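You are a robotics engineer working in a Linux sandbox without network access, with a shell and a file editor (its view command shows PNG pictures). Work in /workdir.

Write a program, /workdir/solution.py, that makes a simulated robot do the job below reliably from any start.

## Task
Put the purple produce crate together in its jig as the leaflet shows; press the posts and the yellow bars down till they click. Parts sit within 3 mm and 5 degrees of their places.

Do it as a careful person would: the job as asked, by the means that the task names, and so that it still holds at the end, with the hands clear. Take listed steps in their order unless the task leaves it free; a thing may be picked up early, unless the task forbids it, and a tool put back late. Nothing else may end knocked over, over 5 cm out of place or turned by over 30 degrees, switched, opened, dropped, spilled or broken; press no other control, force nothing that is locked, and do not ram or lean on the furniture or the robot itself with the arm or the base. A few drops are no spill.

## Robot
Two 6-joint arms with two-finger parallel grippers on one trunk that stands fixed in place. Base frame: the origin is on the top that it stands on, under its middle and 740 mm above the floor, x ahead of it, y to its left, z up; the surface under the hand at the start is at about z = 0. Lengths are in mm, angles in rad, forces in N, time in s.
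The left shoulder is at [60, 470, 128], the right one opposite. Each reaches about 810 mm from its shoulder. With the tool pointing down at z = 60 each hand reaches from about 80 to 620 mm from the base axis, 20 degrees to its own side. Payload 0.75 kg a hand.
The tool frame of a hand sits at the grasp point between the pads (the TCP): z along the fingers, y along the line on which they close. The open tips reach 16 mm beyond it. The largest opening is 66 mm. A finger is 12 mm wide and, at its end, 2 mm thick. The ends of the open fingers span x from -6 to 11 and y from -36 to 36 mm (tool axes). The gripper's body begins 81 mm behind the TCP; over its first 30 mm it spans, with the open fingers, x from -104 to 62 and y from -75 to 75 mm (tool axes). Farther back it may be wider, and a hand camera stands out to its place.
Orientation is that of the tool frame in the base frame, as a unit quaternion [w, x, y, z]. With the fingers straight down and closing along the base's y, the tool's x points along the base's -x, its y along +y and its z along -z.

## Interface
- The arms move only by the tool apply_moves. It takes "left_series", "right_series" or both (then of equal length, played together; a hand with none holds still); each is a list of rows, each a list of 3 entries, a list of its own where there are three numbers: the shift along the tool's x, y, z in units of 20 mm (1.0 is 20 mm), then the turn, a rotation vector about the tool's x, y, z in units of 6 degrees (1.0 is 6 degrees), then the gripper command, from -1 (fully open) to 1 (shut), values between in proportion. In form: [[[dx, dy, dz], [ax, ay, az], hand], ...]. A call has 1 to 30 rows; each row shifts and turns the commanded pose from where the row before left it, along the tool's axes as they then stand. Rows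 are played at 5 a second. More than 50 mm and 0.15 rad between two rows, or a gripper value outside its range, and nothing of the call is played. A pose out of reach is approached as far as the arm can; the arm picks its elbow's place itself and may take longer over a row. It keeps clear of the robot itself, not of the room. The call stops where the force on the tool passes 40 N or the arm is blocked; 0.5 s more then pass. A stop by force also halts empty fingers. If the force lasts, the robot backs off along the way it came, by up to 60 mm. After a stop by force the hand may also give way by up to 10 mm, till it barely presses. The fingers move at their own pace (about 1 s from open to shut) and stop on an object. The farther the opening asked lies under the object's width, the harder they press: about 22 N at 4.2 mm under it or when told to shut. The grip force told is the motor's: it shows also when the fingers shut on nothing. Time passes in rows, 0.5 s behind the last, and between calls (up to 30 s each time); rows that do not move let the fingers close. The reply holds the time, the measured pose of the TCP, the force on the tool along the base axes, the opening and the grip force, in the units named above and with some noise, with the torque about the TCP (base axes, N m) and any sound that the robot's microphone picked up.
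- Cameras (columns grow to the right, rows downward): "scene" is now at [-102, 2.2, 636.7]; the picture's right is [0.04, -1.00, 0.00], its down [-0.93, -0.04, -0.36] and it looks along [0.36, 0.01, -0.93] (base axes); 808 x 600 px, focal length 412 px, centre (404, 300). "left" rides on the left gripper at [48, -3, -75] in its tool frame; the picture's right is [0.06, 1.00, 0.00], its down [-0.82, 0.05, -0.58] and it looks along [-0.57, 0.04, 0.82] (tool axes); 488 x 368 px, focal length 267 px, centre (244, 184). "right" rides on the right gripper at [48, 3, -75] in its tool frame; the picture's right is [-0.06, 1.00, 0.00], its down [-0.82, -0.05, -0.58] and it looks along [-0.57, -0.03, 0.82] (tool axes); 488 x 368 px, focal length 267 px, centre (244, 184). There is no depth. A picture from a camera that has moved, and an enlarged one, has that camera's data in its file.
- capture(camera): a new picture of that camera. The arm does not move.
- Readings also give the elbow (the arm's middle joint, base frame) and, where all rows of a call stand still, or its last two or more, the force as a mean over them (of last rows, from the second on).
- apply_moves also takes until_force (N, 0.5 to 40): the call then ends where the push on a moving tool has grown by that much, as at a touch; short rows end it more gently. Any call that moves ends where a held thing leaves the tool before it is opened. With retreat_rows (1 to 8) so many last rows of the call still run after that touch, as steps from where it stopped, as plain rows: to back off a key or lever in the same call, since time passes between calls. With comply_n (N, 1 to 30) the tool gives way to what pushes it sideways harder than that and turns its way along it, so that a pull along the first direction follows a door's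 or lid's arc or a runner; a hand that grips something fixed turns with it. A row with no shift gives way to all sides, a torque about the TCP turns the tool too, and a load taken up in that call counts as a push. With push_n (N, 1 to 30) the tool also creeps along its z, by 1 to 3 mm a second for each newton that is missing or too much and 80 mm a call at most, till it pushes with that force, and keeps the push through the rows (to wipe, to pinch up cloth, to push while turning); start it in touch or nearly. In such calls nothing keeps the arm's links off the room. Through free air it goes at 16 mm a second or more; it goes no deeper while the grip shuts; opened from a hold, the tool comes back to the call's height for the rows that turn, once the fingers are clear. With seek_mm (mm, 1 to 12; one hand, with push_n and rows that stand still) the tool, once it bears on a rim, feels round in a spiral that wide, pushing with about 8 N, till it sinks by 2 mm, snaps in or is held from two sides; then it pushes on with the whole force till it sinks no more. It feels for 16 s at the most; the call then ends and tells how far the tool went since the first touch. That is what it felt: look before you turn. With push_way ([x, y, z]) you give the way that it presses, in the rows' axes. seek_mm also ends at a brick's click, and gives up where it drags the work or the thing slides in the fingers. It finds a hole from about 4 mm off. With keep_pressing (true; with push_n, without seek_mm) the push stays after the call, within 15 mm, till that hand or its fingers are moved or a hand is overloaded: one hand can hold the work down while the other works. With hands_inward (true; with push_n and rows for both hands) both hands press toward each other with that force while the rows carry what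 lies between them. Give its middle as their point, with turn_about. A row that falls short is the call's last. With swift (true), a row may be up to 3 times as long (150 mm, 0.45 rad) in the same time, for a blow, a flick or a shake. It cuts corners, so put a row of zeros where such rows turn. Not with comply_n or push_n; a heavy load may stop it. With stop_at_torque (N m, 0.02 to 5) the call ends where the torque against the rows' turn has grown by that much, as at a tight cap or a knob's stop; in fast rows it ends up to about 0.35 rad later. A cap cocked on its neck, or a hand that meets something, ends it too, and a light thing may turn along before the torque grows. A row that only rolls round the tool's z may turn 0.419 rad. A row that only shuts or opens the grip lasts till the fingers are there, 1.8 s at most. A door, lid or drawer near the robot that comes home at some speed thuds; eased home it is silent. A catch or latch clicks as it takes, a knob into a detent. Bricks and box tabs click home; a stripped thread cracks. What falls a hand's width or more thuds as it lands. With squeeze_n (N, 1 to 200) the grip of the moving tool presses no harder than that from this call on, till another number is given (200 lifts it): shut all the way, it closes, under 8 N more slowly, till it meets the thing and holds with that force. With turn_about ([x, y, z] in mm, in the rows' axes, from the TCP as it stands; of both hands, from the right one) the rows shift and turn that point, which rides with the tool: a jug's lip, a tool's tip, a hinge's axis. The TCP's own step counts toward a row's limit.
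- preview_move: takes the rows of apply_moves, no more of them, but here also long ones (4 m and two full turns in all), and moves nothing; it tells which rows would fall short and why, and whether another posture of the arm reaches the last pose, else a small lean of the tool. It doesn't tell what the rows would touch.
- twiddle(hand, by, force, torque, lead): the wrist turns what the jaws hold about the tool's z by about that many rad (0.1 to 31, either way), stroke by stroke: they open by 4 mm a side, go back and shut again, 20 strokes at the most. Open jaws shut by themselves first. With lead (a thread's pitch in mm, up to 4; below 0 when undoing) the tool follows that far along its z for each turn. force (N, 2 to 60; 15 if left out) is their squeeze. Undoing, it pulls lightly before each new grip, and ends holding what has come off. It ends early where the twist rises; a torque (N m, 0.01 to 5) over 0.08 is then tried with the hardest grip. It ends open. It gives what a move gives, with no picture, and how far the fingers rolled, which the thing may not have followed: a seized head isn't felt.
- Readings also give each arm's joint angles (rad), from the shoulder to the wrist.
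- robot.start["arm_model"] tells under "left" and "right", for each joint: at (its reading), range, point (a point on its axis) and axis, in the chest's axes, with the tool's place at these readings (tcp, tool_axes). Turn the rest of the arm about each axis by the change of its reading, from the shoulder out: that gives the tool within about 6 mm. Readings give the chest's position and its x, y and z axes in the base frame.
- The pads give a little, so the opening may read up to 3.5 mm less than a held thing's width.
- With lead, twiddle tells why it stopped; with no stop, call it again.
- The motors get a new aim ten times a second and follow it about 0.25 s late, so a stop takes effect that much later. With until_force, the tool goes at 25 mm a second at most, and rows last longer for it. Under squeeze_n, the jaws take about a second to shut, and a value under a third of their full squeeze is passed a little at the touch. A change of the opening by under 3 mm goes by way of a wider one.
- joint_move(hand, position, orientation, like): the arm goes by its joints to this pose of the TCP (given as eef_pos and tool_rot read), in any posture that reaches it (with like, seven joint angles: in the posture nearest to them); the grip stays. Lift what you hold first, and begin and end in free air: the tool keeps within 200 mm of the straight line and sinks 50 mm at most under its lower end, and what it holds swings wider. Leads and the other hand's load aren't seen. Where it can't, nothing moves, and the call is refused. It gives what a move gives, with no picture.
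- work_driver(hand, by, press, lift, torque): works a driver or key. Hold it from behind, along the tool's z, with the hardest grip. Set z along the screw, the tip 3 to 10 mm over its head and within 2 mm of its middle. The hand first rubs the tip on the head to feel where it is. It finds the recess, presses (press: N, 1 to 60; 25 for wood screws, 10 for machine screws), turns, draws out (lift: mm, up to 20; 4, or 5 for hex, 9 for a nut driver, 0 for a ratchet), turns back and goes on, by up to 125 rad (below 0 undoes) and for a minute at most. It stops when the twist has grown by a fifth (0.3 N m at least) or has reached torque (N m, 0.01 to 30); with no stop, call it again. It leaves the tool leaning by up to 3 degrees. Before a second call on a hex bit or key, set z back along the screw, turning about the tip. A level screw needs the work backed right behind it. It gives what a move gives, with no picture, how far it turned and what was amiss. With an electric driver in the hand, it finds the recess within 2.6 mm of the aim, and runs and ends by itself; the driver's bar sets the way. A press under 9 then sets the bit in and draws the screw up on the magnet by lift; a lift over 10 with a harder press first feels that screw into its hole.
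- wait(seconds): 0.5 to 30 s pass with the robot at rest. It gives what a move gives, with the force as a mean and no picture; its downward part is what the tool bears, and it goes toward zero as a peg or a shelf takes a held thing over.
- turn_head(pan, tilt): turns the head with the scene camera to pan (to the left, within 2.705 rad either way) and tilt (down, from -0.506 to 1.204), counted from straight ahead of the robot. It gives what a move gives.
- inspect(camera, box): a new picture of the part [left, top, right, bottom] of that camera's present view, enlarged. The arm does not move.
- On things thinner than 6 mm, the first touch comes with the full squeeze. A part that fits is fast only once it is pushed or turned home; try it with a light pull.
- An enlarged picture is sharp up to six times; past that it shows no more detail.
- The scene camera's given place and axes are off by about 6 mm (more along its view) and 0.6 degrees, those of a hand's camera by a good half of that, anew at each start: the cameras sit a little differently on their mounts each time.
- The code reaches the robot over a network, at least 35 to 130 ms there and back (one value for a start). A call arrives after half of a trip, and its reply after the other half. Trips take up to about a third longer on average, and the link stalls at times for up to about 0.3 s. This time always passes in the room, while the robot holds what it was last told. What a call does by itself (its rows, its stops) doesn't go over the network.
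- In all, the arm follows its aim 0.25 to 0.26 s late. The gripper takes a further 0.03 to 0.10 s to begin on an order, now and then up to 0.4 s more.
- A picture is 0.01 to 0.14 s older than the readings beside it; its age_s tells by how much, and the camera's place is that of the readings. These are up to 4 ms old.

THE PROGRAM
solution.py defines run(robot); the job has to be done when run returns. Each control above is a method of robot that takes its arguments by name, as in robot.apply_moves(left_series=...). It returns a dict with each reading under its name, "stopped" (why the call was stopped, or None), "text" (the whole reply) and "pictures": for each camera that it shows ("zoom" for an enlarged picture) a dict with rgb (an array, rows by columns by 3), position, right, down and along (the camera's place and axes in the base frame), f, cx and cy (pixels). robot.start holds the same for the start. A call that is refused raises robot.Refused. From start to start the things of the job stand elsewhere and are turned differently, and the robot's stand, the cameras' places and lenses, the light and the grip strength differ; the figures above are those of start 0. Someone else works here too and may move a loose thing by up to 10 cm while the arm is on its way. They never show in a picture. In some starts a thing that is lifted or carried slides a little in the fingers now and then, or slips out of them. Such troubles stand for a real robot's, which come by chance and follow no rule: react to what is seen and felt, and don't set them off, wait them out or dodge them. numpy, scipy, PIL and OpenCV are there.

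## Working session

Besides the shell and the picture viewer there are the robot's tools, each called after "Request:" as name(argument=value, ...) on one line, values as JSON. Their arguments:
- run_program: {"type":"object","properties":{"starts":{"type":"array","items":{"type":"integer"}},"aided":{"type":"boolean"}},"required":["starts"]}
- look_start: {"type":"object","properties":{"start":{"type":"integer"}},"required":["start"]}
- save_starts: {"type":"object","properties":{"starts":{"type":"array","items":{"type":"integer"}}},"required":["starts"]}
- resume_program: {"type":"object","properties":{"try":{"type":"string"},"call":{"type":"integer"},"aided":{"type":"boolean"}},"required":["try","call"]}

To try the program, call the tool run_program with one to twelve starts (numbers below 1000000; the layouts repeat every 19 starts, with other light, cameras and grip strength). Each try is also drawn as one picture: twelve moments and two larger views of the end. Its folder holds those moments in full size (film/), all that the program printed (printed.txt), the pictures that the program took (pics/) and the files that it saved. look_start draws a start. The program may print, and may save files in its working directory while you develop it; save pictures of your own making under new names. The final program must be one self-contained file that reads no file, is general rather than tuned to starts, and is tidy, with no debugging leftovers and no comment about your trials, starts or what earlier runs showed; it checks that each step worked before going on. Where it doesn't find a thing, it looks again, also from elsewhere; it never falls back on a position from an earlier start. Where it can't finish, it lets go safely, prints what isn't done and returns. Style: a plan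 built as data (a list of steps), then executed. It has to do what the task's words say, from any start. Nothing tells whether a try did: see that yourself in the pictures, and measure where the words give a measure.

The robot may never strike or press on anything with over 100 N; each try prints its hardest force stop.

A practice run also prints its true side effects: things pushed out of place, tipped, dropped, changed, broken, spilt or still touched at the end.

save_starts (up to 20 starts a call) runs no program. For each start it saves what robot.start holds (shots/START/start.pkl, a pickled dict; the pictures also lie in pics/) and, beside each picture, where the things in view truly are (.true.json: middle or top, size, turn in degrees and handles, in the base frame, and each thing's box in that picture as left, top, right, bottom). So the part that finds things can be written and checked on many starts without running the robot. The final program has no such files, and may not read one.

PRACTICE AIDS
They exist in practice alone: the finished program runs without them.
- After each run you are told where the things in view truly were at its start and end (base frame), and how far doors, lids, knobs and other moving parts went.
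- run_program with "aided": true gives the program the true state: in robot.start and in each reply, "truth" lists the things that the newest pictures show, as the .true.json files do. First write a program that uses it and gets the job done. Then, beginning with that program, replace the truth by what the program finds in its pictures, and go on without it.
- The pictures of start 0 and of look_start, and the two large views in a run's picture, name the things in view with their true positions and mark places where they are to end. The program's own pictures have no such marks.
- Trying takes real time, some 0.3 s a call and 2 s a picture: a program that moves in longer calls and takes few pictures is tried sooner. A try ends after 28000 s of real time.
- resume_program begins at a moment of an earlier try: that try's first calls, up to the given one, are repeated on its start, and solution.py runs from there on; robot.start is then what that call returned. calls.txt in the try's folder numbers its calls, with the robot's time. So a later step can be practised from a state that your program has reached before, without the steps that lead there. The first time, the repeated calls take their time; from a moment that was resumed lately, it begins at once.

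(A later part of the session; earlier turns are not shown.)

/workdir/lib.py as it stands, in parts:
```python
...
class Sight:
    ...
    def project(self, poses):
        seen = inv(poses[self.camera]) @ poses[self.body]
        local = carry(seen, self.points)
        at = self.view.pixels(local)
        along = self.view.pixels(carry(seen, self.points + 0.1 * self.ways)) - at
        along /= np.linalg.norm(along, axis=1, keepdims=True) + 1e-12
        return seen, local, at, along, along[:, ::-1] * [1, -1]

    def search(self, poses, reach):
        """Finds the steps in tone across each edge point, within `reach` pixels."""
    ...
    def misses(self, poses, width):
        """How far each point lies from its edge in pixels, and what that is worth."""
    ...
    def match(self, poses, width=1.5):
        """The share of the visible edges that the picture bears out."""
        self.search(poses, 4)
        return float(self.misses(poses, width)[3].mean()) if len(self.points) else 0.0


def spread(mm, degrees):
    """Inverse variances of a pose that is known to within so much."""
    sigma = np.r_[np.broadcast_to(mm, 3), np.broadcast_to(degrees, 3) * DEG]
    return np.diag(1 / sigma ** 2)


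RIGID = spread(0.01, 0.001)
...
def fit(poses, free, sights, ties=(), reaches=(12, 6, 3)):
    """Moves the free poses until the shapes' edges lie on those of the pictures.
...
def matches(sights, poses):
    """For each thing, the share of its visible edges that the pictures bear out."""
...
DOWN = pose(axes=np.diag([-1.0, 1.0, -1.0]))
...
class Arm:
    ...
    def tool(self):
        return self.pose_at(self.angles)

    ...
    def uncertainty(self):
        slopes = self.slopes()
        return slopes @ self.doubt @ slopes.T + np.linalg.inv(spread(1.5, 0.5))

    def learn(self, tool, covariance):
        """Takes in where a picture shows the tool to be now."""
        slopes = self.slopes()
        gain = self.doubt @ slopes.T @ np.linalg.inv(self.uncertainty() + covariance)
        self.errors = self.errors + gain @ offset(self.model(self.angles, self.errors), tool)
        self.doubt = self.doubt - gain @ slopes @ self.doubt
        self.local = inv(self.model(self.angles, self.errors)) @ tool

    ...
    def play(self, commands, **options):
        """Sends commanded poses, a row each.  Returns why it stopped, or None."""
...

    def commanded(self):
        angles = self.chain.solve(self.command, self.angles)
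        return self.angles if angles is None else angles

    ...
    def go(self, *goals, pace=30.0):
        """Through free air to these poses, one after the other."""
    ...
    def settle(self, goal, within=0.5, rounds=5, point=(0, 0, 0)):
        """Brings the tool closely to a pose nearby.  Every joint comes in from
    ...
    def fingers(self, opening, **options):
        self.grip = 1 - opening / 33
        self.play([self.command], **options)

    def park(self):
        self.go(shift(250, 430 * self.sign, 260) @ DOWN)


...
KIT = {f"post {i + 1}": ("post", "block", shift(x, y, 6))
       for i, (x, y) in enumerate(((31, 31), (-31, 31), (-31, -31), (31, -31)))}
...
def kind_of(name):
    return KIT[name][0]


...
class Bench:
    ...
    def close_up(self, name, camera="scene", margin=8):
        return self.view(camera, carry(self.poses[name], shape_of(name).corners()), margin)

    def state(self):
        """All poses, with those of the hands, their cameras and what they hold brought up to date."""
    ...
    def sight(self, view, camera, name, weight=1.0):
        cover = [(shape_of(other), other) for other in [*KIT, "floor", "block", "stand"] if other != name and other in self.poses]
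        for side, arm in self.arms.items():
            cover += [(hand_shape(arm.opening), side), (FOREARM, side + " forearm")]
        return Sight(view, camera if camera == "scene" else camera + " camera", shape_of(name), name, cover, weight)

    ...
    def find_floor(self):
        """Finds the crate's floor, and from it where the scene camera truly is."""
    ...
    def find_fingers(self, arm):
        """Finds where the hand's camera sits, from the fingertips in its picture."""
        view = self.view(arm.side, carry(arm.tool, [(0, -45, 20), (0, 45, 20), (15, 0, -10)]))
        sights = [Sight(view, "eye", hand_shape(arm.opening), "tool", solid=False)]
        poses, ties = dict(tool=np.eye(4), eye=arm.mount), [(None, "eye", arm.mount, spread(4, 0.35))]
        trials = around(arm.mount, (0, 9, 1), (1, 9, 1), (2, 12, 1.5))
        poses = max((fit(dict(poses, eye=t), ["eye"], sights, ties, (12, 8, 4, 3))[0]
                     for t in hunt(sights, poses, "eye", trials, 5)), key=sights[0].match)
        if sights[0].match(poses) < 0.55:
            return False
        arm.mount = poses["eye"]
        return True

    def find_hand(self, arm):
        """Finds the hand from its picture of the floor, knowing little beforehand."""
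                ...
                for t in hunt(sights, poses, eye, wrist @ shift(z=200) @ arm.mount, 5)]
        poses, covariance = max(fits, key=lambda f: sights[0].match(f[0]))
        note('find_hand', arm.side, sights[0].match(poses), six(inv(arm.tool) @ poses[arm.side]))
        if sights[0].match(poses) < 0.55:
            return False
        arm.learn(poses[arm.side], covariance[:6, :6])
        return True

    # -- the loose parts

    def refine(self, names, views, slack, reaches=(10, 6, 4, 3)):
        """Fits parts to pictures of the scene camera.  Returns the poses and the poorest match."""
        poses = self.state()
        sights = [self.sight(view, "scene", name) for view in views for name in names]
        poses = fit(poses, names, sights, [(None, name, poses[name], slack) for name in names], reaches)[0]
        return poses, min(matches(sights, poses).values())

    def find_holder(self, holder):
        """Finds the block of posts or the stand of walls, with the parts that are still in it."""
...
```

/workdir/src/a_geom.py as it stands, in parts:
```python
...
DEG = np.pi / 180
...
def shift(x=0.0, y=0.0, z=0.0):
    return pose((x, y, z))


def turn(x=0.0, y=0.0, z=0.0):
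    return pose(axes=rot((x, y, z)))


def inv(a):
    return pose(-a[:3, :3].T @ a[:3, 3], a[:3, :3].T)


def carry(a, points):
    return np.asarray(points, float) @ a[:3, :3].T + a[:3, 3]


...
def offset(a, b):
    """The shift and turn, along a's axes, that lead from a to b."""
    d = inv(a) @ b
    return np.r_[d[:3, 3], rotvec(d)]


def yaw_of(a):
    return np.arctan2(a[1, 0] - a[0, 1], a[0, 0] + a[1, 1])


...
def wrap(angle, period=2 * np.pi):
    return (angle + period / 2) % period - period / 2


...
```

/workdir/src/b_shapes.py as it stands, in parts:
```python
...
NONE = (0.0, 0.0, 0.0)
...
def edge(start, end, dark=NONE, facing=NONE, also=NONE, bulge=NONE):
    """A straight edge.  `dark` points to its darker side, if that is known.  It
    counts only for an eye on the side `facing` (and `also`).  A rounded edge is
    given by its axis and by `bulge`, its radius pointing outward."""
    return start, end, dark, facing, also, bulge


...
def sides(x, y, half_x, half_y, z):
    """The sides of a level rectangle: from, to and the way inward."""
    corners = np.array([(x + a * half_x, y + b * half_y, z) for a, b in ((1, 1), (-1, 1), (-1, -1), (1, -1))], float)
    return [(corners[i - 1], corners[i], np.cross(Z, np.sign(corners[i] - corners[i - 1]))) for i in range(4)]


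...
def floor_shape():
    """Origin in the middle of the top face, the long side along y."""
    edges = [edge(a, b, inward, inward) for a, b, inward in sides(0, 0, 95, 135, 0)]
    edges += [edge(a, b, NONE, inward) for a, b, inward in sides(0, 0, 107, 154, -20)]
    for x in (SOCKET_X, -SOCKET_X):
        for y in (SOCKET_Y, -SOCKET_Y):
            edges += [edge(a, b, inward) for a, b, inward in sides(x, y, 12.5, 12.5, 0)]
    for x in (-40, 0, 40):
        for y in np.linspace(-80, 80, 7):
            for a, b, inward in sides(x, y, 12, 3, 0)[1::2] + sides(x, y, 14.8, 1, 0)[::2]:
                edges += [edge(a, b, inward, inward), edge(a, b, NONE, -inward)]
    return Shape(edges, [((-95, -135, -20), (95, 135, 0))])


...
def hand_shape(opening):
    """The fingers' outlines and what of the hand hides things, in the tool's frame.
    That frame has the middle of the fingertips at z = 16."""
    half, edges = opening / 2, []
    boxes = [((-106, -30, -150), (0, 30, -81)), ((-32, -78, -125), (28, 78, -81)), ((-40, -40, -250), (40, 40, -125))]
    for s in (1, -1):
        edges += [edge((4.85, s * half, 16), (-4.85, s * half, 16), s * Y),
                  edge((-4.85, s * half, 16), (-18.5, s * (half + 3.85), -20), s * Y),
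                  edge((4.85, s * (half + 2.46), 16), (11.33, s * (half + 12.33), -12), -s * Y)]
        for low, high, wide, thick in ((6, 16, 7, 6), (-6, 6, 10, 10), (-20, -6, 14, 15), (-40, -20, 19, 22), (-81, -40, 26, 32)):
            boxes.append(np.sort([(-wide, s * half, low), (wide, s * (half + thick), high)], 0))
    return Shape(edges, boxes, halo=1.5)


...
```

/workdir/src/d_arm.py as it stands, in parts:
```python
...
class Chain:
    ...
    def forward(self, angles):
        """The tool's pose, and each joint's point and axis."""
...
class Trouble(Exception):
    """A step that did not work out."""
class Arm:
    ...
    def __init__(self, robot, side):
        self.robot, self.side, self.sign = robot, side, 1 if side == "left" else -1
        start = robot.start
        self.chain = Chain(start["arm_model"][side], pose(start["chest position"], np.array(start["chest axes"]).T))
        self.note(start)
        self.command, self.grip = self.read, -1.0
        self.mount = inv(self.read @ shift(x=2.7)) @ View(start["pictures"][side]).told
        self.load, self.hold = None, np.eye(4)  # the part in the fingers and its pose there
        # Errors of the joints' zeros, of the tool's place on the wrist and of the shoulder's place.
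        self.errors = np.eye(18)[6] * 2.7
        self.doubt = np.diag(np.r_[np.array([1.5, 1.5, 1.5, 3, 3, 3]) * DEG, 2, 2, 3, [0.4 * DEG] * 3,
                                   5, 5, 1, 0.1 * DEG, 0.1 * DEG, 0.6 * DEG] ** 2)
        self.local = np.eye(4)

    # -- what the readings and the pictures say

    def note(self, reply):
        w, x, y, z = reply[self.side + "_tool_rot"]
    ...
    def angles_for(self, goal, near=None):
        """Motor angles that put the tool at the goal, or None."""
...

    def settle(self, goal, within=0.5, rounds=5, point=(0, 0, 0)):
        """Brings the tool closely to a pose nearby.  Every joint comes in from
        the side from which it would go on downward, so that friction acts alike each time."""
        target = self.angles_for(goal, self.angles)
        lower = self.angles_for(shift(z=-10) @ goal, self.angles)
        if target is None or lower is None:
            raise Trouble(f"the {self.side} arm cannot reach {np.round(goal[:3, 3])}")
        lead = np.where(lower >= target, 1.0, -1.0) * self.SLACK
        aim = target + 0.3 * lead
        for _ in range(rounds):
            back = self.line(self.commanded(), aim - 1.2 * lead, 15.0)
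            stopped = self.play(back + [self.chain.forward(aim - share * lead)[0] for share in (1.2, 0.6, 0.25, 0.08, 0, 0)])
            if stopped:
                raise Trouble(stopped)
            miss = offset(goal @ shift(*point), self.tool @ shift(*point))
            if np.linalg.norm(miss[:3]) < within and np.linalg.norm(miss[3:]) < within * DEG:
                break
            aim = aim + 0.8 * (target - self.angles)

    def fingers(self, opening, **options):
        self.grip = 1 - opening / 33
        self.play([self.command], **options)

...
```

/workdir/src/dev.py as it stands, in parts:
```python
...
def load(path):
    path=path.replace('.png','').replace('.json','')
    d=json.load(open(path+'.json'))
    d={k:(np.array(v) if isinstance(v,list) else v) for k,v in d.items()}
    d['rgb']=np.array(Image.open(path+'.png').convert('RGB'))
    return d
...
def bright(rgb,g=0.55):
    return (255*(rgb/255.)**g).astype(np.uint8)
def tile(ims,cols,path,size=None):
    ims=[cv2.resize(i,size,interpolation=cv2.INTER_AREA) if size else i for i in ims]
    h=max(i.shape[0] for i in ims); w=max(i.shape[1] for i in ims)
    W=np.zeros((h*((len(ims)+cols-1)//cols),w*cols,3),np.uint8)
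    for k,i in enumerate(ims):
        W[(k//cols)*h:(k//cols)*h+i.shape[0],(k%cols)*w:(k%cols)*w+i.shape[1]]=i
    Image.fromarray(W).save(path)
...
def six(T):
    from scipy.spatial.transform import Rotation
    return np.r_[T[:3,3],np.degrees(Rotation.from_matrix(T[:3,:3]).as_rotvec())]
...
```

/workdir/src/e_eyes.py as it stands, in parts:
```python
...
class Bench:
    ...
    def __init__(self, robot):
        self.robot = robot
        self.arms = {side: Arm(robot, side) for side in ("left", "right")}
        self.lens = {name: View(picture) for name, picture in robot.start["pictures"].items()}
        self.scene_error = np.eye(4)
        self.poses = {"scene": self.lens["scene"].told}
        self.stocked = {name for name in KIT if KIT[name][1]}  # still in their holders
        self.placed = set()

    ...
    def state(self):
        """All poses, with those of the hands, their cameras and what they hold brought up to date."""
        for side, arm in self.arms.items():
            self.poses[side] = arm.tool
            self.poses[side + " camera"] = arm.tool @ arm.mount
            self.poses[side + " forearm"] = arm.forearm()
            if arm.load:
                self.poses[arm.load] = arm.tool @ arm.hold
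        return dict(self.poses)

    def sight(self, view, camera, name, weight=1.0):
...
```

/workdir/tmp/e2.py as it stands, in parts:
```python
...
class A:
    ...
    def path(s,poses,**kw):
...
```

View /workdir/tmp/a.png

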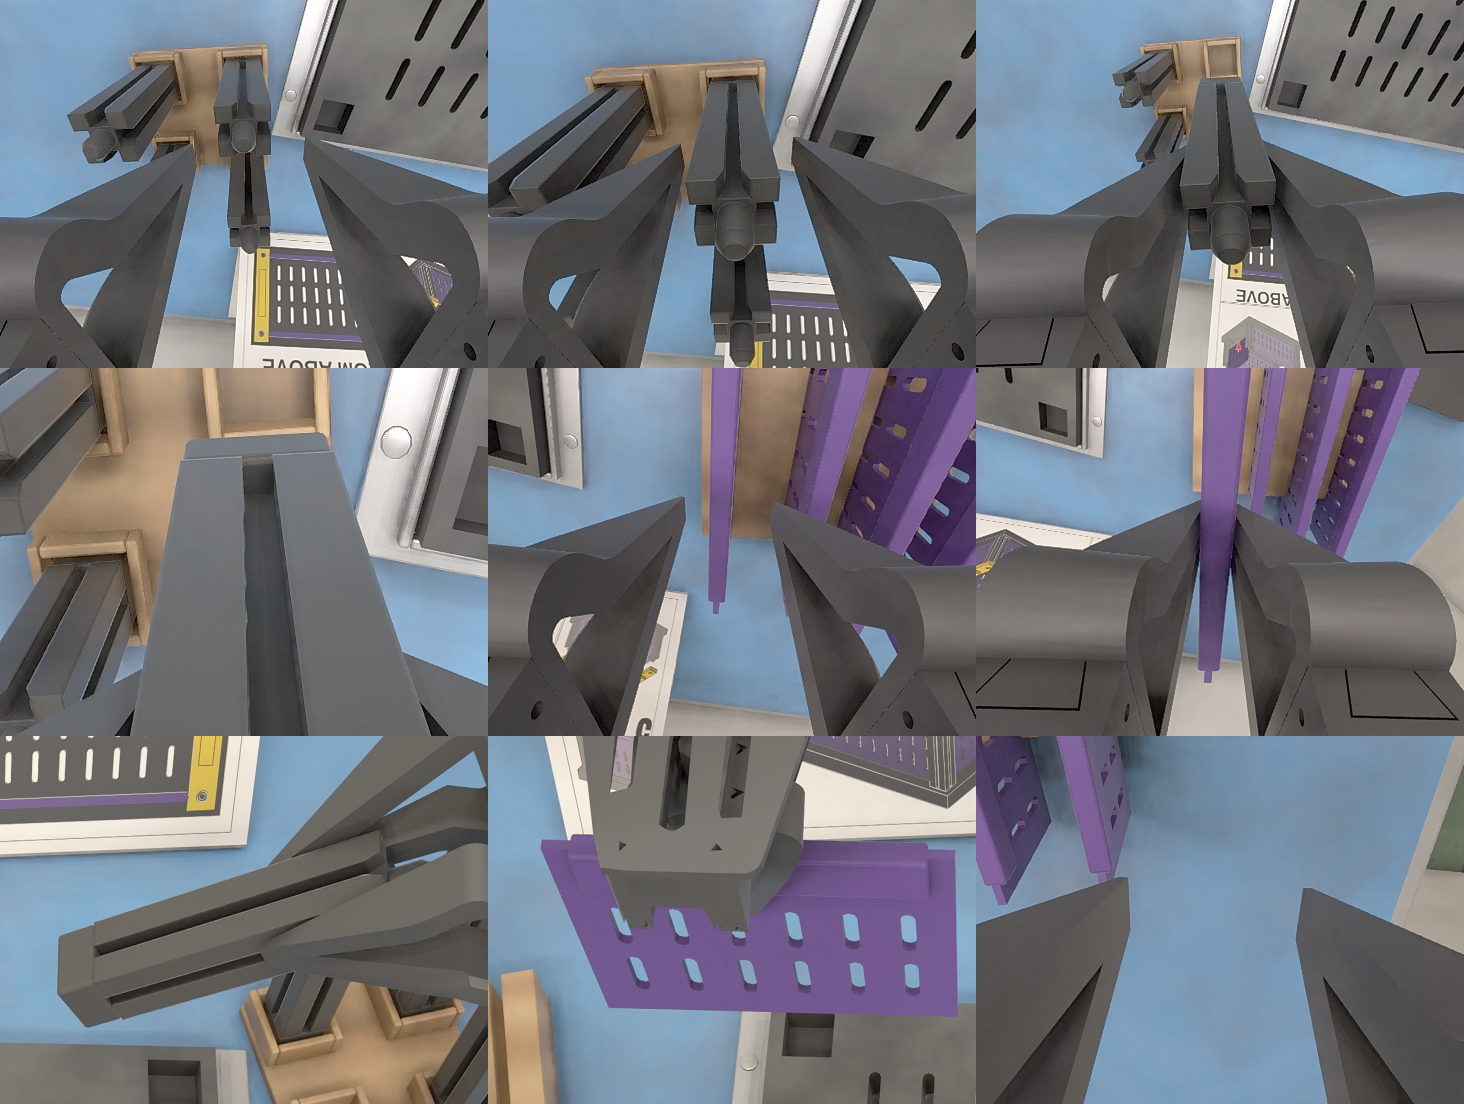

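```bash
cd /workdir; df -h /workdir | tail -1; du -sh runs shots
cat > src/harness.py <<'E'


# DEV harness ------------------------------------------------------------
import pickle, os, time, traceback
def freeze(o):
    if isinstance(o, Logged): return ('$robot',)
    if type(o).__name__ in ('Arm', 'Chain', 'View') or isinstance(o, Bench):
        d = dict(o.__dict__)
        if isinstance(o, View): d.pop('rgb', 0); d.pop('tone', 0)
        return ('$obj', type(o).__name__, freeze(d))
    if isinstance(o, dict): return {k: freeze(v) for k, v in o.items() if k != 'pictures'}
    return o
def thaw(o, robot):
    if isinstance(o, tuple) and len(o) and isinstance(o[0], str) and o[0] == '$robot': return robot
    if isinstance(o, tuple) and len(o) and isinstance(o[0], str) and o[0] == '$obj':
        x = object.__new__(globals()[o[1]]); x.__dict__.update(thaw(o[2], robot)); return x
    if isinstance(o, dict): return {k: thaw(v, robot) for k, v in o.items()}
    return o
class Logged:
    def __init__(s, robot, calls=0):
        s.robot, s.calls, s.start, s.Refused, s.t = robot, calls, robot.start, robot.Refused, 0
        s.offline = getattr(robot, 'offline', False) is True
        if not s.offline:
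            s.file = open('replies.pkl', 'wb'); pickle.dump((calls, 'start', {}, robot.start), s.file)
        global LOG; LOG = s
    def __getattr__(s, name):
        f = getattr(s.robot, name)
        def g(**k):
            s.calls += 1
            r = f(**k); s.t = r.get('time', s.t)
            if not s.offline:
                c = dict(r); c['pictures'] = {n: {a: b for a, b in p.items() if a != 'rgb'} for n, p in (r.get('pictures') or {}).items()}
                pickle.dump((s.calls, name, k, c), s.file); s.file.flush()
            return r
        return g
LOG = None
def note(*a):
    line = ' '.join(str(round(float(x), 2)) if isinstance(x, (float, np.floating)) else str(x) for x in a)
    if LOG: line = f'[{LOG.calls} {LOG.t:.0f}s] ' + line
    if LOG and not LOG.offline: open('log.txt', 'a').write(line + '\n')
    else: print(line, flush=True)
def checkpoint(bench, tag=''):
    if not LOG.offline: pickle.dump(freeze(bench), open(f'ck_{LOG.calls}.pkl', 'wb'))
    note('== checkpoint', tag)
def restore(robot, run, call):
    return thaw(pickle.load(open(f'/workdir/runs/{run}/ck_{call}.pkl', 'rb')), Logged(robot, call))
def show(sights, poses, tag=''):
    for k, view in enumerate({id(s.view): s.view for s in sights}.values()):
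        z = 2 if view.size[0] < 600 else 1.25
        im = cv2.resize((255 * (view.rgb / 255.) ** 0.6).astype(np.uint8), None, fx=z, fy=z, interpolation=cv2.INTER_CUBIC)
        for s in sights:
            if s.view is not view: continue
            s.search(poses, 4)
            if not len(s.points): continue
            for a, w in zip(s.project(poses)[2], s.misses(poses, 1.5)[3]):
                cv2.circle(im, tuple(int(round(((x + .5) * z - .5) * 16)) for x in a), 20, (0, 255, 0) if w > .4 else (255, 255, 0) if w > .1 else (255, 0, 0), -1, cv2.LINE_AA, 4)
        d = '/workdir/tmp/show' if LOG is None or LOG.offline else 'show'
        os.makedirs(d, exist_ok=True)
        cv2.imwrite(f'{d}/{LOG.calls if LOG else 0:04d}_{tag}{k}.jpg'.replace(' ', ''), im[..., ::-1], [cv2.IMWRITE_JPEG_QUALITY, 80])
def said(reply):
    keep = [l for l in reply['text'].split('\n') if not any(w in l for w in ('left_', 'right_', 'chest', 'head pan', 'time:', 'joints allow'))]
    return ' | '.join(keep)[:400]
E
cat >> src/dev.py <<'E'
class Replay:
    """Offline robot: plays back the replies of a run from a call on."""
    offline=True
    class Refused(Exception): pass
    class End(BaseException): pass
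    def __init__(s,run,call=0):
        s.dir=f'/workdir/runs/{run}'; s.log={}; f=open(s.dir+'/replies.pkl','rb'); s.n=call
        while True:
            try: c,name,k,r=pickle.load(f)
            except Exception: break
            if name=='start': s.start=r
            else: s.log[c]=(name,k,r)
    def reply(s,n):
        r=dict(s.log[n][2])
        for cam,p in r['pictures'].items():
            p['rgb']=np.array(Image.open(glob.glob(f'{s.dir}/pics/{n+1:03d}_{cam}.png')[0]).convert('RGB'))
        return r
    def __getattr__(s,name):
        def g(**k):
            s.n+=1
            if s.n not in s.log or s.log[s.n][0]!=name: raise Replay.End(f'call {s.n}: {name} vs {s.log.get(s.n,[None])[0]}')
            return s.reply(s.n)
        return g
E
cat > build.sh <<'E'
#!/bin/bash
cd /workdir; cat src/[a-z]_*.py src/harness.py > lib.py
if [ -n "$1" ]; then cat lib.py "$@" > solution.py; fi
E
sed -i '/^def note(\*a): print/d' src/a_geom.py
python3 - <<'E'
import re
p='/workdir/src/d_arm.py'; s=open(p).read()
s=s.replace('''    def commanded(self):''','''    def zero(self):
        """Makes the commanded pose the one that is read."""
        self.note(self.robot.joint_move(hand=self.side, position=self.reply[self.side + "_eef_pos"],
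                                        orientation=self.reply[self.side + "_tool_rot"]))

    def commanded(self):''')
open(p,'w').write(s)
p='/workdir/src/e_eyes.py'; s=open(p).read()
s=s.replace('''        if sights[0].match(poses) < 0.55:
            return False
        arm.mount = poses["eye"]''','''        note('find_fingers', arm.side, sights[0].match(poses), six(inv(arm.mount) @ poses["eye"])); show(sights, poses, 'fingers')
        if sights[0].match(poses) < 0.55:
            return False
        arm.mount = poses["eye"]''')
s=s.replace('''    # -- the loose parts
''','''    def observe(self, arm, things, views, play=spread((2, 0.4, 2), (1.5, 3, 1.5)), reaches=(12, 6, 4, 3)):
        """Fits the hand, what it holds and the things named to pictures.

        `things` tells for each how well it is known, or None for a fixed one; `views`
        are pairs of camera and picture.  Returns the poses, the hand's covariance and the matches."""
        poses, eye = self.state(), arm.side + " camera"
        free = [arm.side, eye] + [name for name, known in things.items() if known is not None]
        ties = [(None, arm.side, arm.tool, np.linalg.inv(arm.uncertainty())), (arm.side, eye, arm.mount, RIGID)]
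        ties += [(None, name, poses[name], things[name]) for name in free[2:]]
        names = list(things)
        if arm.load:
            free.append(arm.load)
            names.append(arm.load)
            ties.append((arm.side, arm.load, arm.hold, play))
        sights = [self.sight(view, camera, name) for camera, view in views for name in names]
        poses, covariance = fit(poses, free, sights, ties, reaches)
        show(sights, poses, 'observe'); self.last = sights, covariance  # DEV
        return poses, covariance[:6, :6], matches(sights, poses)

    def accept(self, arm, poses, covariance):
        arm.learn(poses[arm.side], covariance)
        if arm.load:
            arm.hold = inv(poses[arm.side]) @ poses[arm.load]
        self.poses.update(poses)

    # -- the loose parts
''')
open(p,'w').write(s)
E
cat > src/f_skills.py <<'E'


# ---------------------------------------------------------------- handling

class Fitter(Bench):
    def calibrate(self, arm):
        """Learns the arm's errors from a few pictures of the crate's floor."""
        if not self.find_fingers(arm):
            note("no fingers")
        for x, y, yaw in ((0, 90, 90), (-60, 60, 0), (-20, 120, 45)):
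            arm.go(self.poses["floor"] @ shift(x, y * arm.sign, 190) @ turn(z=-arm.sign * yaw * DEG) @ DOWN)
            self.find_hand(arm)
        arm.park()
E
cat > tmp/e5.py <<'E'
def fmt(m): return {k: round(v,2) for k,v in m.items()}
def over(b, R, target, h):
    name=R.load
    R.settle(shift(z=h)@target@inv(R.hold), 0.7, 3, point=R.hold[:3,3])
    foot=carry(R.tool@R.hold,[(x,y,z) for x in (-30,30) for y in (-30,30) for z in (-h,30)])
    vs=[(R.side,b.view(R.side)),('scene',b.view('scene',foot))]
    for v in (vs[:1],vs):
        poses,cov,m=b.observe(R,{'floor':None},v)
        note('over',len(v),fmt(m),six(inv(target)@poses[name]),'hold',six(inv(R.hold)@inv(poses[R.side])@poses[name]),'tool',six(inv(R.tool)@poses[R.side]),'sd',np.sqrt(np.diag(b.last[1]))[-6:-3])
    b.accept(R,poses,cov)
def run(robot):
    b=Fitter(Logged(robot)); L,R=b.arms['left'],b.arms['right']
    for a in (L,R): a.zero(); a.park()
    note('floor',b.find_floor(),b.find_holder('block'))
    b.calibrate(R)
    posts=[n for n in KIT if kind_of(n)=='post']
    name=max(posts,key=lambda n:b.poses[n][1,3])
    P=b.poses[name]; P=P@turn(z=wrap(yaw_of(P),np.pi/2)-yaw_of(P)); b.poses[name]=P
    grasp=shift(z=75)@DOWN
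    R.fingers(44)
    R.go(shift(z=160)@P@grasp,shift(z=75)@P@grasp)
    poses,cov,m=b.observe(R,{n:spread((1,1,.3),(.7,.7,1.5)) for n in posts},[('right',b.view('right'))],reaches=(20,12,6,4,3))
    note('hover',fmt(m),six(inv(R.tool)@poses['right']),six(inv(P)@poses[name])); b.accept(R,poses,cov); P=b.poses[name]
    R.go(shift(z=8)@P@grasp,pace=15); R.settle(P@grasp,0.8,3)
    poses,cov,m=b.observe(R,{n:spread((.5,.5,.3),(.5,.5,1)) for n in posts},[('right',b.view('right'))])
    note('at',fmt(m),six(inv(R.tool)@poses['right']),six(inv(P)@poses[name])); b.accept(R,poses,cov); P=b.poses[name]
    note('miss',six(inv(P@grasp)@R.tool))
    R.fingers(0); R.load,R.hold=name,inv(R.tool)@P; b.stocked.discard(name); note('open',R.opening,six(R.hold))
    T=R.tool
    R.go(shift(z=25)@T,pace=5); R.go(shift(z=140)@T)
    target=b.poses['floor']@shift(-75,-115,0)
    R.go(shift(z=120)@target@inv(R.hold),shift(z=20)@target@inv(R.hold))
    over(b,R,target,12); over(b,R,target,4)
    checkpoint(b)
    R.settle(shift(1.5,1.5,4)@target@inv(R.hold), 0.7, 3, point=R.hold[:3,3])
    checkpoint(b)
    note('before',six(inv(target)@R.tool@R.hold),R.force)
    c=R.command
    for k in range(1,7):
        R.play([shift(z=-2.5*k)@c]*1); note('down',k,six(inv(target)@R.tool@R.hold),R.force,said(R.reply))
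    R.play([shift(z=-6)@c]); note('up',six(inv(target)@R.tool@R.hold),R.force)
    R.play([R.command]*3,push_n=15,seek_mm=4); note('seek',six(inv(target)@R.tool@R.hold),R.force,said(R.reply))
    poses,cov,m=b.observe(R,{'floor':None},[('right',b.view('right')),('scene',b.close_up(name))]); note(fmt(m),six(inv(target)@poses[name]),six(inv(R.hold)@inv(poses[R.side])@poses[name]))
    checkpoint(b)
E
./build.sh tmp/e5.py; python3 -c "import solution"
```

```text
/dev/vda        252G  1.6G   80G   2% /
161M	runs
67M	shots
```

Request:
run_program(starts=[0])

```text
start 0: the program crashed; ended at 58 s after 39 calls; force stops 0; side effects: kd post is still touched; picture: runs/007_start0/film.png
truly, at the start (base frame, mm): long crate wall middle [215.0, 388.0, 55.0], turned 13.0 degrees; long crate wall middle [224.0, 345.0, 55.0], turned 13.0 degrees; short crate wall middle [234.0, 302.0, 55.0], turned 13.0 degrees; short crate wall middle [243.0, 259.0, 55.0], turned 13.0 degrees; corner post middle [258.0, -189.0, 67.0], turned -76.0 degrees; corner post middle [319.0, -175.0, 67.0], turned -76.0 degrees; corner post middle [273.0, -250.0, 67.0], turned -76.0 degrees; corner post middle [333.0, -235.0, 67.0], turned -76.0 degrees; stacking bar middle [22.0, -153.0, 10.0], turned -15.0 degrees; stacking bar middle [122.0, -308.0, 10.0], turned 13.0 degrees; leaflet middle [507.0, 56.0, 133.0], turned -86.0 degrees; wall stand middle [229.0, 326.0, 15.0], turned -77.0 degrees; post block middle [296.0, -212.0, 10.0], turned -76.0 degrees; crate floor middle [199.0, 0.0, 14.0], turned -90.0 degrees
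truly, at the end (base frame, mm): long crate wall middle [215.0, 388.0, 55.0], turned 13.0 degrees; long crate wall middle [224.0, 345.0, 55.0], turned 13.0 degrees; short crate wall middle [234.0, 302.0, 55.0], turned 13.0 degrees; short crate wall middle [243.0, 259.0, 55.0], turned 13.0 degrees; corner post middle [122.0, -117.0, 88.0], turned -90.0 degrees; corner post middle [330.0, -237.0, 67.0], turned -76.0 degrees; stacking bar middle [22.0, -153.0, 10.0], turned -15.0 degrees; stacking bar middle [122.0, -308.0, 10.0], turned 13.0 degrees; crate floor middle [199.0, -1.0, 14.0], turned -90.0 degrees; post block middle [293.0, -215.0, 10.0], turned -76.0 degrees; wall stand middle [229.0, 326.0, 15.0], turned -77.0 degrees; leaflet middle [507.0, 56.0, 133.0], turned -86.0 degrees
Traceback (most recent call last):
  File "solution.py", line 1064, in run
    checkpoint(b)
    ~~~~~~~~~~^^^
  File "solution.py", line 1011, in checkpoint
    if not LOG.offline: pickle.dump(freeze(bench), open(f'ck_{LOG.calls}.pkl', 'wb'))
                        ~~~~~~~~~~~^^^^^^^^^^^^^^^^^^^^^^^^^^^^^^^^^^^^^^^^^^^^^^^^^^
_pickle.PicklingError: Can't pickle <class '<run_path>.Sight'>: import of module '<run_path>' failed
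```

```bash
cd /workdir; cat runs/007_start0/log.txt; ls runs/007_start0/show; cat > tmp/tile.py <<'E'
import sys,glob,cv2; sys.path[:0]=['/workdir/src']
from dev import *
fs=[f for a in sys.argv[3:] for f in sorted(glob.glob(a))]
w=int(sys.argv[2]); ims=[]
for f in fs:
    im=np.array(Image.open(f).convert('RGB'))
    if f.endswith('.png') and 'pics' in f: im=bright(im,0.65)
    im=cv2.resize(im,(w,w*3//4),interpolation=cv2.INTER_AREA); cv2.putText(im,f.split('/')[-1],(4,14),0,0.5,(255,0,255),1,cv2.LINE_AA); ims.append(im)
tile(ims,int(sys.argv[1]),'/workdir/tmp/a.png'); print(len(fs))
E
cd runs/007_start0/show; python3 /workdir/tmp/tile.py 2 800 '*fingers*' '002[0-9]_obs*' '003[0-2]*' '0039*'
```

```text
[9 6s] find_holder block [np.float64(0.84), np.float64(0.84), np.float64(0.84), np.float64(0.84)] [ 292.08 -213.1    -0.02    0.     -0.   -166.13]
[9 6s] floor True True
[10 6s] find_fingers right 0.91 [-3.09 -2.03 -7.93  0.04 -0.1   0.28]
[12 14s] find_hand right 0.89 [-3.69  3.77  1.25  2.06 -0.14 -1.12]
[14 19s] find_hand right 0.87 [ 1.53 -0.38  1.13 -0.34 -0.34  0.13]
[16 22s] find_hand right 0.91 [ 0.51  0.4  -0.33 -0.06  0.06 -0.09]
[20 29s] hover {'post 1': np.float64(0.73), 'post 2': np.float64(0.87), 'post 3': np.float64(0.79), 'post 4': np.float64(0.0)} [ 0.45 -1.75  0.07  0.21 -0.11 -0.04] [ 0.04  0.17 -0.    0.06  0.02  0.07]
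[25 38s] at {'post 1': np.float64(0.99), 'post 2': np.float64(0.91), 'post 3': np.float64(0.8), 'post 4': np.float64(0.24)} [-0.05 -0.36  0.05  0.1   0.01  0.11] [0.04 0.01 0.   0.06 0.09 0.18]
[25 38s] miss [ 1.03  1.07  1.5   0.3  -0.09  0.49]
[26 39s] open 23.4 [ -2.1   -0.91  72.78   0.23 179.74  -0.6 ]
[34 51s] over 1 {'floor': np.float64(0.94), 'post 3': np.float64(0.72)} [ 0.02  0.73 11.47 -0.67  0.24 -0.3 ] hold [-0.37  0.11  0.15 -0.87  0.31 -0.17] tool [ 0.34  0.59  0.52 -0.13  0.06 -0.03] sd [0.79 0.57 1.14]
[34 51s] over 2 {'floor': np.float64(0.79), 'post 3': np.float64(0.82)} [ 0.24  0.68 11.4  -0.66  0.18  0.46] hold [-0.29  0.14  0.17 -0.92  0.27  0.49] tool [ 0.23  0.44  0.61 -0.18  0.04 -0.14] sd [0.38 0.22 1.04]
[39 58s] over 1 {'floor': np.float64(0.94), 'post 3': np.float64(0.73)} [-1.03 -1.18  3.62  0.03 -0.12 -0.03] hold [ 0.08  0.06  0.06  0.03 -0.09 -0.21] tool [ 0.13  0.46 -0.3  -0.07 -0.   -0.01] sd [1.19 0.56 1.18]
[39 58s] over 2 {'floor': np.float64(0.24), 'post 3': np.float64(0.85)} [-1.09 -1.55  3.82 -0.04 -0.04  0.49] hold [ 0.05 -0.01  0.08 -0.08 -0.06  0.24] tool [ 0.1   0.1  -0.48 -0.12  0.05 -0.07] sd [0.4  0.24 1.11]
0010_fingers0.jpg
0020_observe0.jpg
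0025_observe0.jpg
0034_observe0.jpg
0034_observe1.jpg
0039_observe0.jpg
0039_observe1.jpg
5
```

View /workdir/tmp/a.png

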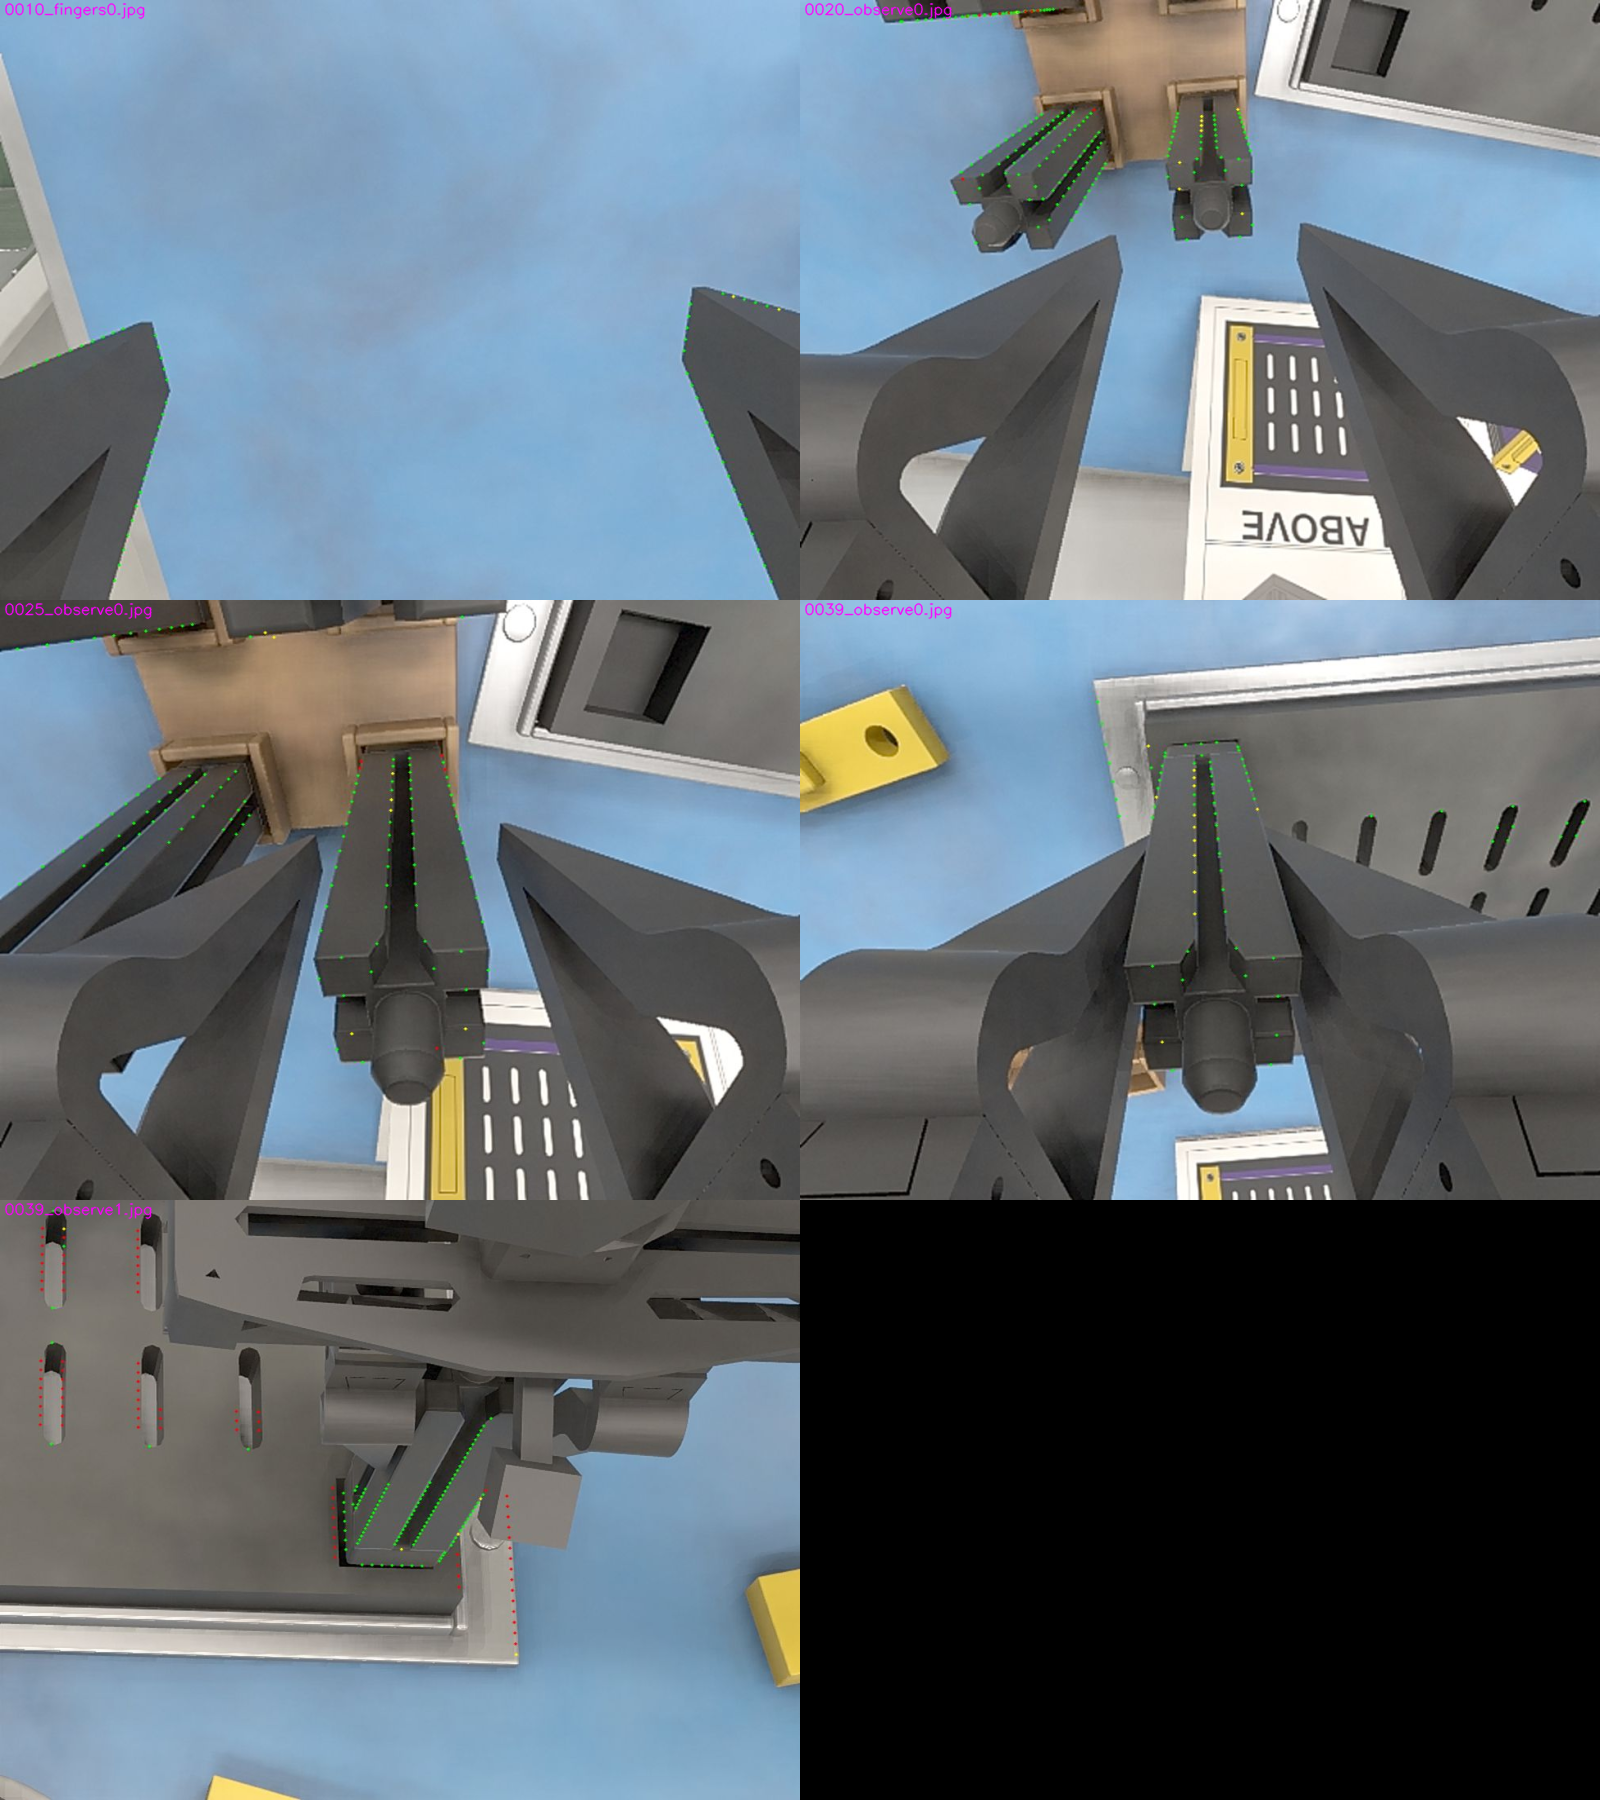

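```bash
cd /workdir; python3 - <<'E'
p='/workdir/src/b_shapes.py'; s=open(p).read()
s=s.replace('''    edges += [edge(a, b, NONE, inward) for a, b, inward in sides(0, 0, 107, 154, -20)]
''','')
s=s.replace('''((-40, -40, -250), (40, 40, -125))]''','''((-40, -40, -250), (40, 40, -125)),
             ((53, -16, -100), (66, 16, -68)), ((25, -16, -125), (66, 16, -84))]''')
open(p,'w').write(s)
p='/workdir/src/d_arm.py'; s=open(p).read()
a=s.index('    def settle('); b=s.index('    def fingers(')
s=s[:a]+'''    def settle(self, goal, within=0.5, rounds=5, point=(0, 0, 0)):
        """Brings the tool closely to a pose nearby.  Every joint comes in from
        the side from which it would go on downward, so that friction acts alike each time."""
        target = self.angles_for(goal, self.angles)
        lower = self.angles_for(shift(z=-10) @ goal, self.angles)
        if target is None or lower is None:
            raise Trouble(f"the {self.side} arm cannot reach {np.round(goal[:3, 3])}")
        rising = (lower >= target - 0.002).astype(int)
        lead, joints = (2 * rising - 1) * self.SLACK, np.arange(6)
        for count in range(rounds):
            aim = target + self.lag[rising, joints]
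            back = self.line(self.commanded(), aim - 1.2 * lead, 15.0)
            stopped = self.play(back + [self.chain.forward(aim - share * lead)[0] for share in (1.2, 0.6, 0.25, 0.08, 0, 0)])
            if stopped:
                raise Trouble(stopped)
            self.lag[rising, joints] += (0.7, 0.5, 0.4)[min(count, 2)] * (target - self.angles)
            miss = offset(goal @ shift(*point), self.tool @ shift(*point))
            note('   settle', miss[:3], miss[3:] / DEG, rising, 1000 * (aim - self.angles))
            if np.linalg.norm(miss[:3] * (1, 1, 0.4)) < within and np.linalg.norm(miss[3:]) < within * DEG:
                break

'''+s[b:]
s=s.replace('''        self.local = np.eye(4)

''','''        self.local = np.eye(4)
        # How far each joint's command must lie beyond its aim, coming from above and from below.
        self.lag = np.array([[-3, -20, -12, -1, -5, -5], [3, -4, -1, 1, 5, 5]]) / 1000

''')
open(p,'w').write(s)
p='/workdir/src/e_eyes.py'; s=open(p).read()
s=s.replace("self.placed = set()","self.placed = {}  # each part of the crate with its pose on the floor")
s=s.replace('''        return dict(self.poses)
''','''        self.poses.update({name: self.poses["floor"] @ place for name, place in self.placed.items()})
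        return dict(self.poses)
''')
s=s.replace('''        ties += [(None, name, poses[name], things[name]) for name in free[2:]]
''','''        ties += [("floor", name, self.placed[name], things[name]) if name in self.placed
                 else (None, name, poses[name], things[name]) for name in free[2:]]
''')
s=s.replace("self.last = sights, covariance  # DEV","global LAST; LAST = sights, covariance  # DEV")
open(p,'w').write(s)
p='/workdir/src/harness.py'; s=open(p).read()
s=s.replace("def note(*a):\n","def note(*a):\n    a = [{k: round(float(v), 2) for k, v in x.items()} if isinstance(x, dict) else [round(float(v), 2) for v in x] if isinstance(x, list) and x and isinstance(x[0], float) else x for x in a]\n")
open(p,'w').write(s)
p='/workdir/tmp/e5.py'; s=open(p).read()
s=s.replace("b.last[1]","LAST[1]").replace("{'floor':None}","{'floor':spread((.7,.7,.01),(.01,.01,.3))}").replace("six(inv(target)@poses[name])","six(inv(poses['floor']@SP)@poses[name]),'floor',six(inv(target@inv(SP))@poses['floor'])")
s="SP=shift(-75,-115,0)\n"+s.replace("over(b,R,target,12); over(b,R,target,4)","over(b,R,target,12); target=b.poses['floor']@SP; over(b,R,target,5); target=b.poses['floor']@SP")
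open(p,'w').write(s)
E
./build.sh tmp/e5.py; python3 -c "import solution"
```

```text
(no output)
```

Request:
run_program(starts=[0])

```text
start 0: the program ran to its end; ended at 62 s after 48 calls; force stops 0; side effects: kd post is still touched; picture: runs/008_start0/film.png
truly, at the start (base frame, mm): long crate wall middle [215.0, 388.0, 55.0], turned 13.0 degrees; long crate wall middle [224.0, 345.0, 55.0], turned 13.0 degrees; short crate wall middle [234.0, 302.0, 55.0], turned 13.0 degrees; short crate wall middle [243.0, 259.0, 55.0], turned 13.0 degrees; corner post middle [258.0, -189.0, 67.0], turned -76.0 degrees; corner post middle [319.0, -175.0, 67.0], turned -76.0 degrees; corner post middle [273.0, -250.0, 67.0], turned -76.0 degrees; corner post middle [333.0, -235.0, 67.0], turned -76.0 degrees; stacking bar middle [22.0, -153.0, 10.0], turned -15.0 degrees; stacking bar middle [122.0, -308.0, 10.0], turned 13.0 degrees; leaflet middle [507.0, 56.0, 133.0], turned -86.0 degrees; wall stand middle [229.0, 326.0, 15.0], turned -77.0 degrees; post block middle [296.0, -212.0, 10.0], turned -76.0 degrees; crate floor middle [199.0, 0.0, 14.0], turned -90.0 degrees
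truly, at the end (base frame, mm): long crate wall middle [215.0, 388.0, 55.0], turned 13.0 degrees; long crate wall middle [224.0, 345.0, 55.0], turned 13.0 degrees; short crate wall middle [234.0, 302.0, 55.0], turned 13.0 degrees; short crate wall middle [243.0, 259.0, 55.0], turned 13.0 degrees; corner post middle [124.0, -114.0, 71.0], turned -91.0 degrees; corner post middle [329.0, -240.0, 67.0], turned -76.0 degrees; stacking bar middle [22.0, -153.0, 10.0], turned -15.0 degrees; stacking bar middle [122.0, -308.0, 10.0], turned 13.0 degrees; crate floor middle [199.0, 1.0, 14.0], turned -90.0 degrees; post block middle [291.0, -217.0, 10.0], turned -76.0 degrees; wall stand middle [229.0, 326.0, 15.0], turned -77.0 degrees; leaflet middle [507.0, 56.0, 133.0], turned -86.0 degrees
```

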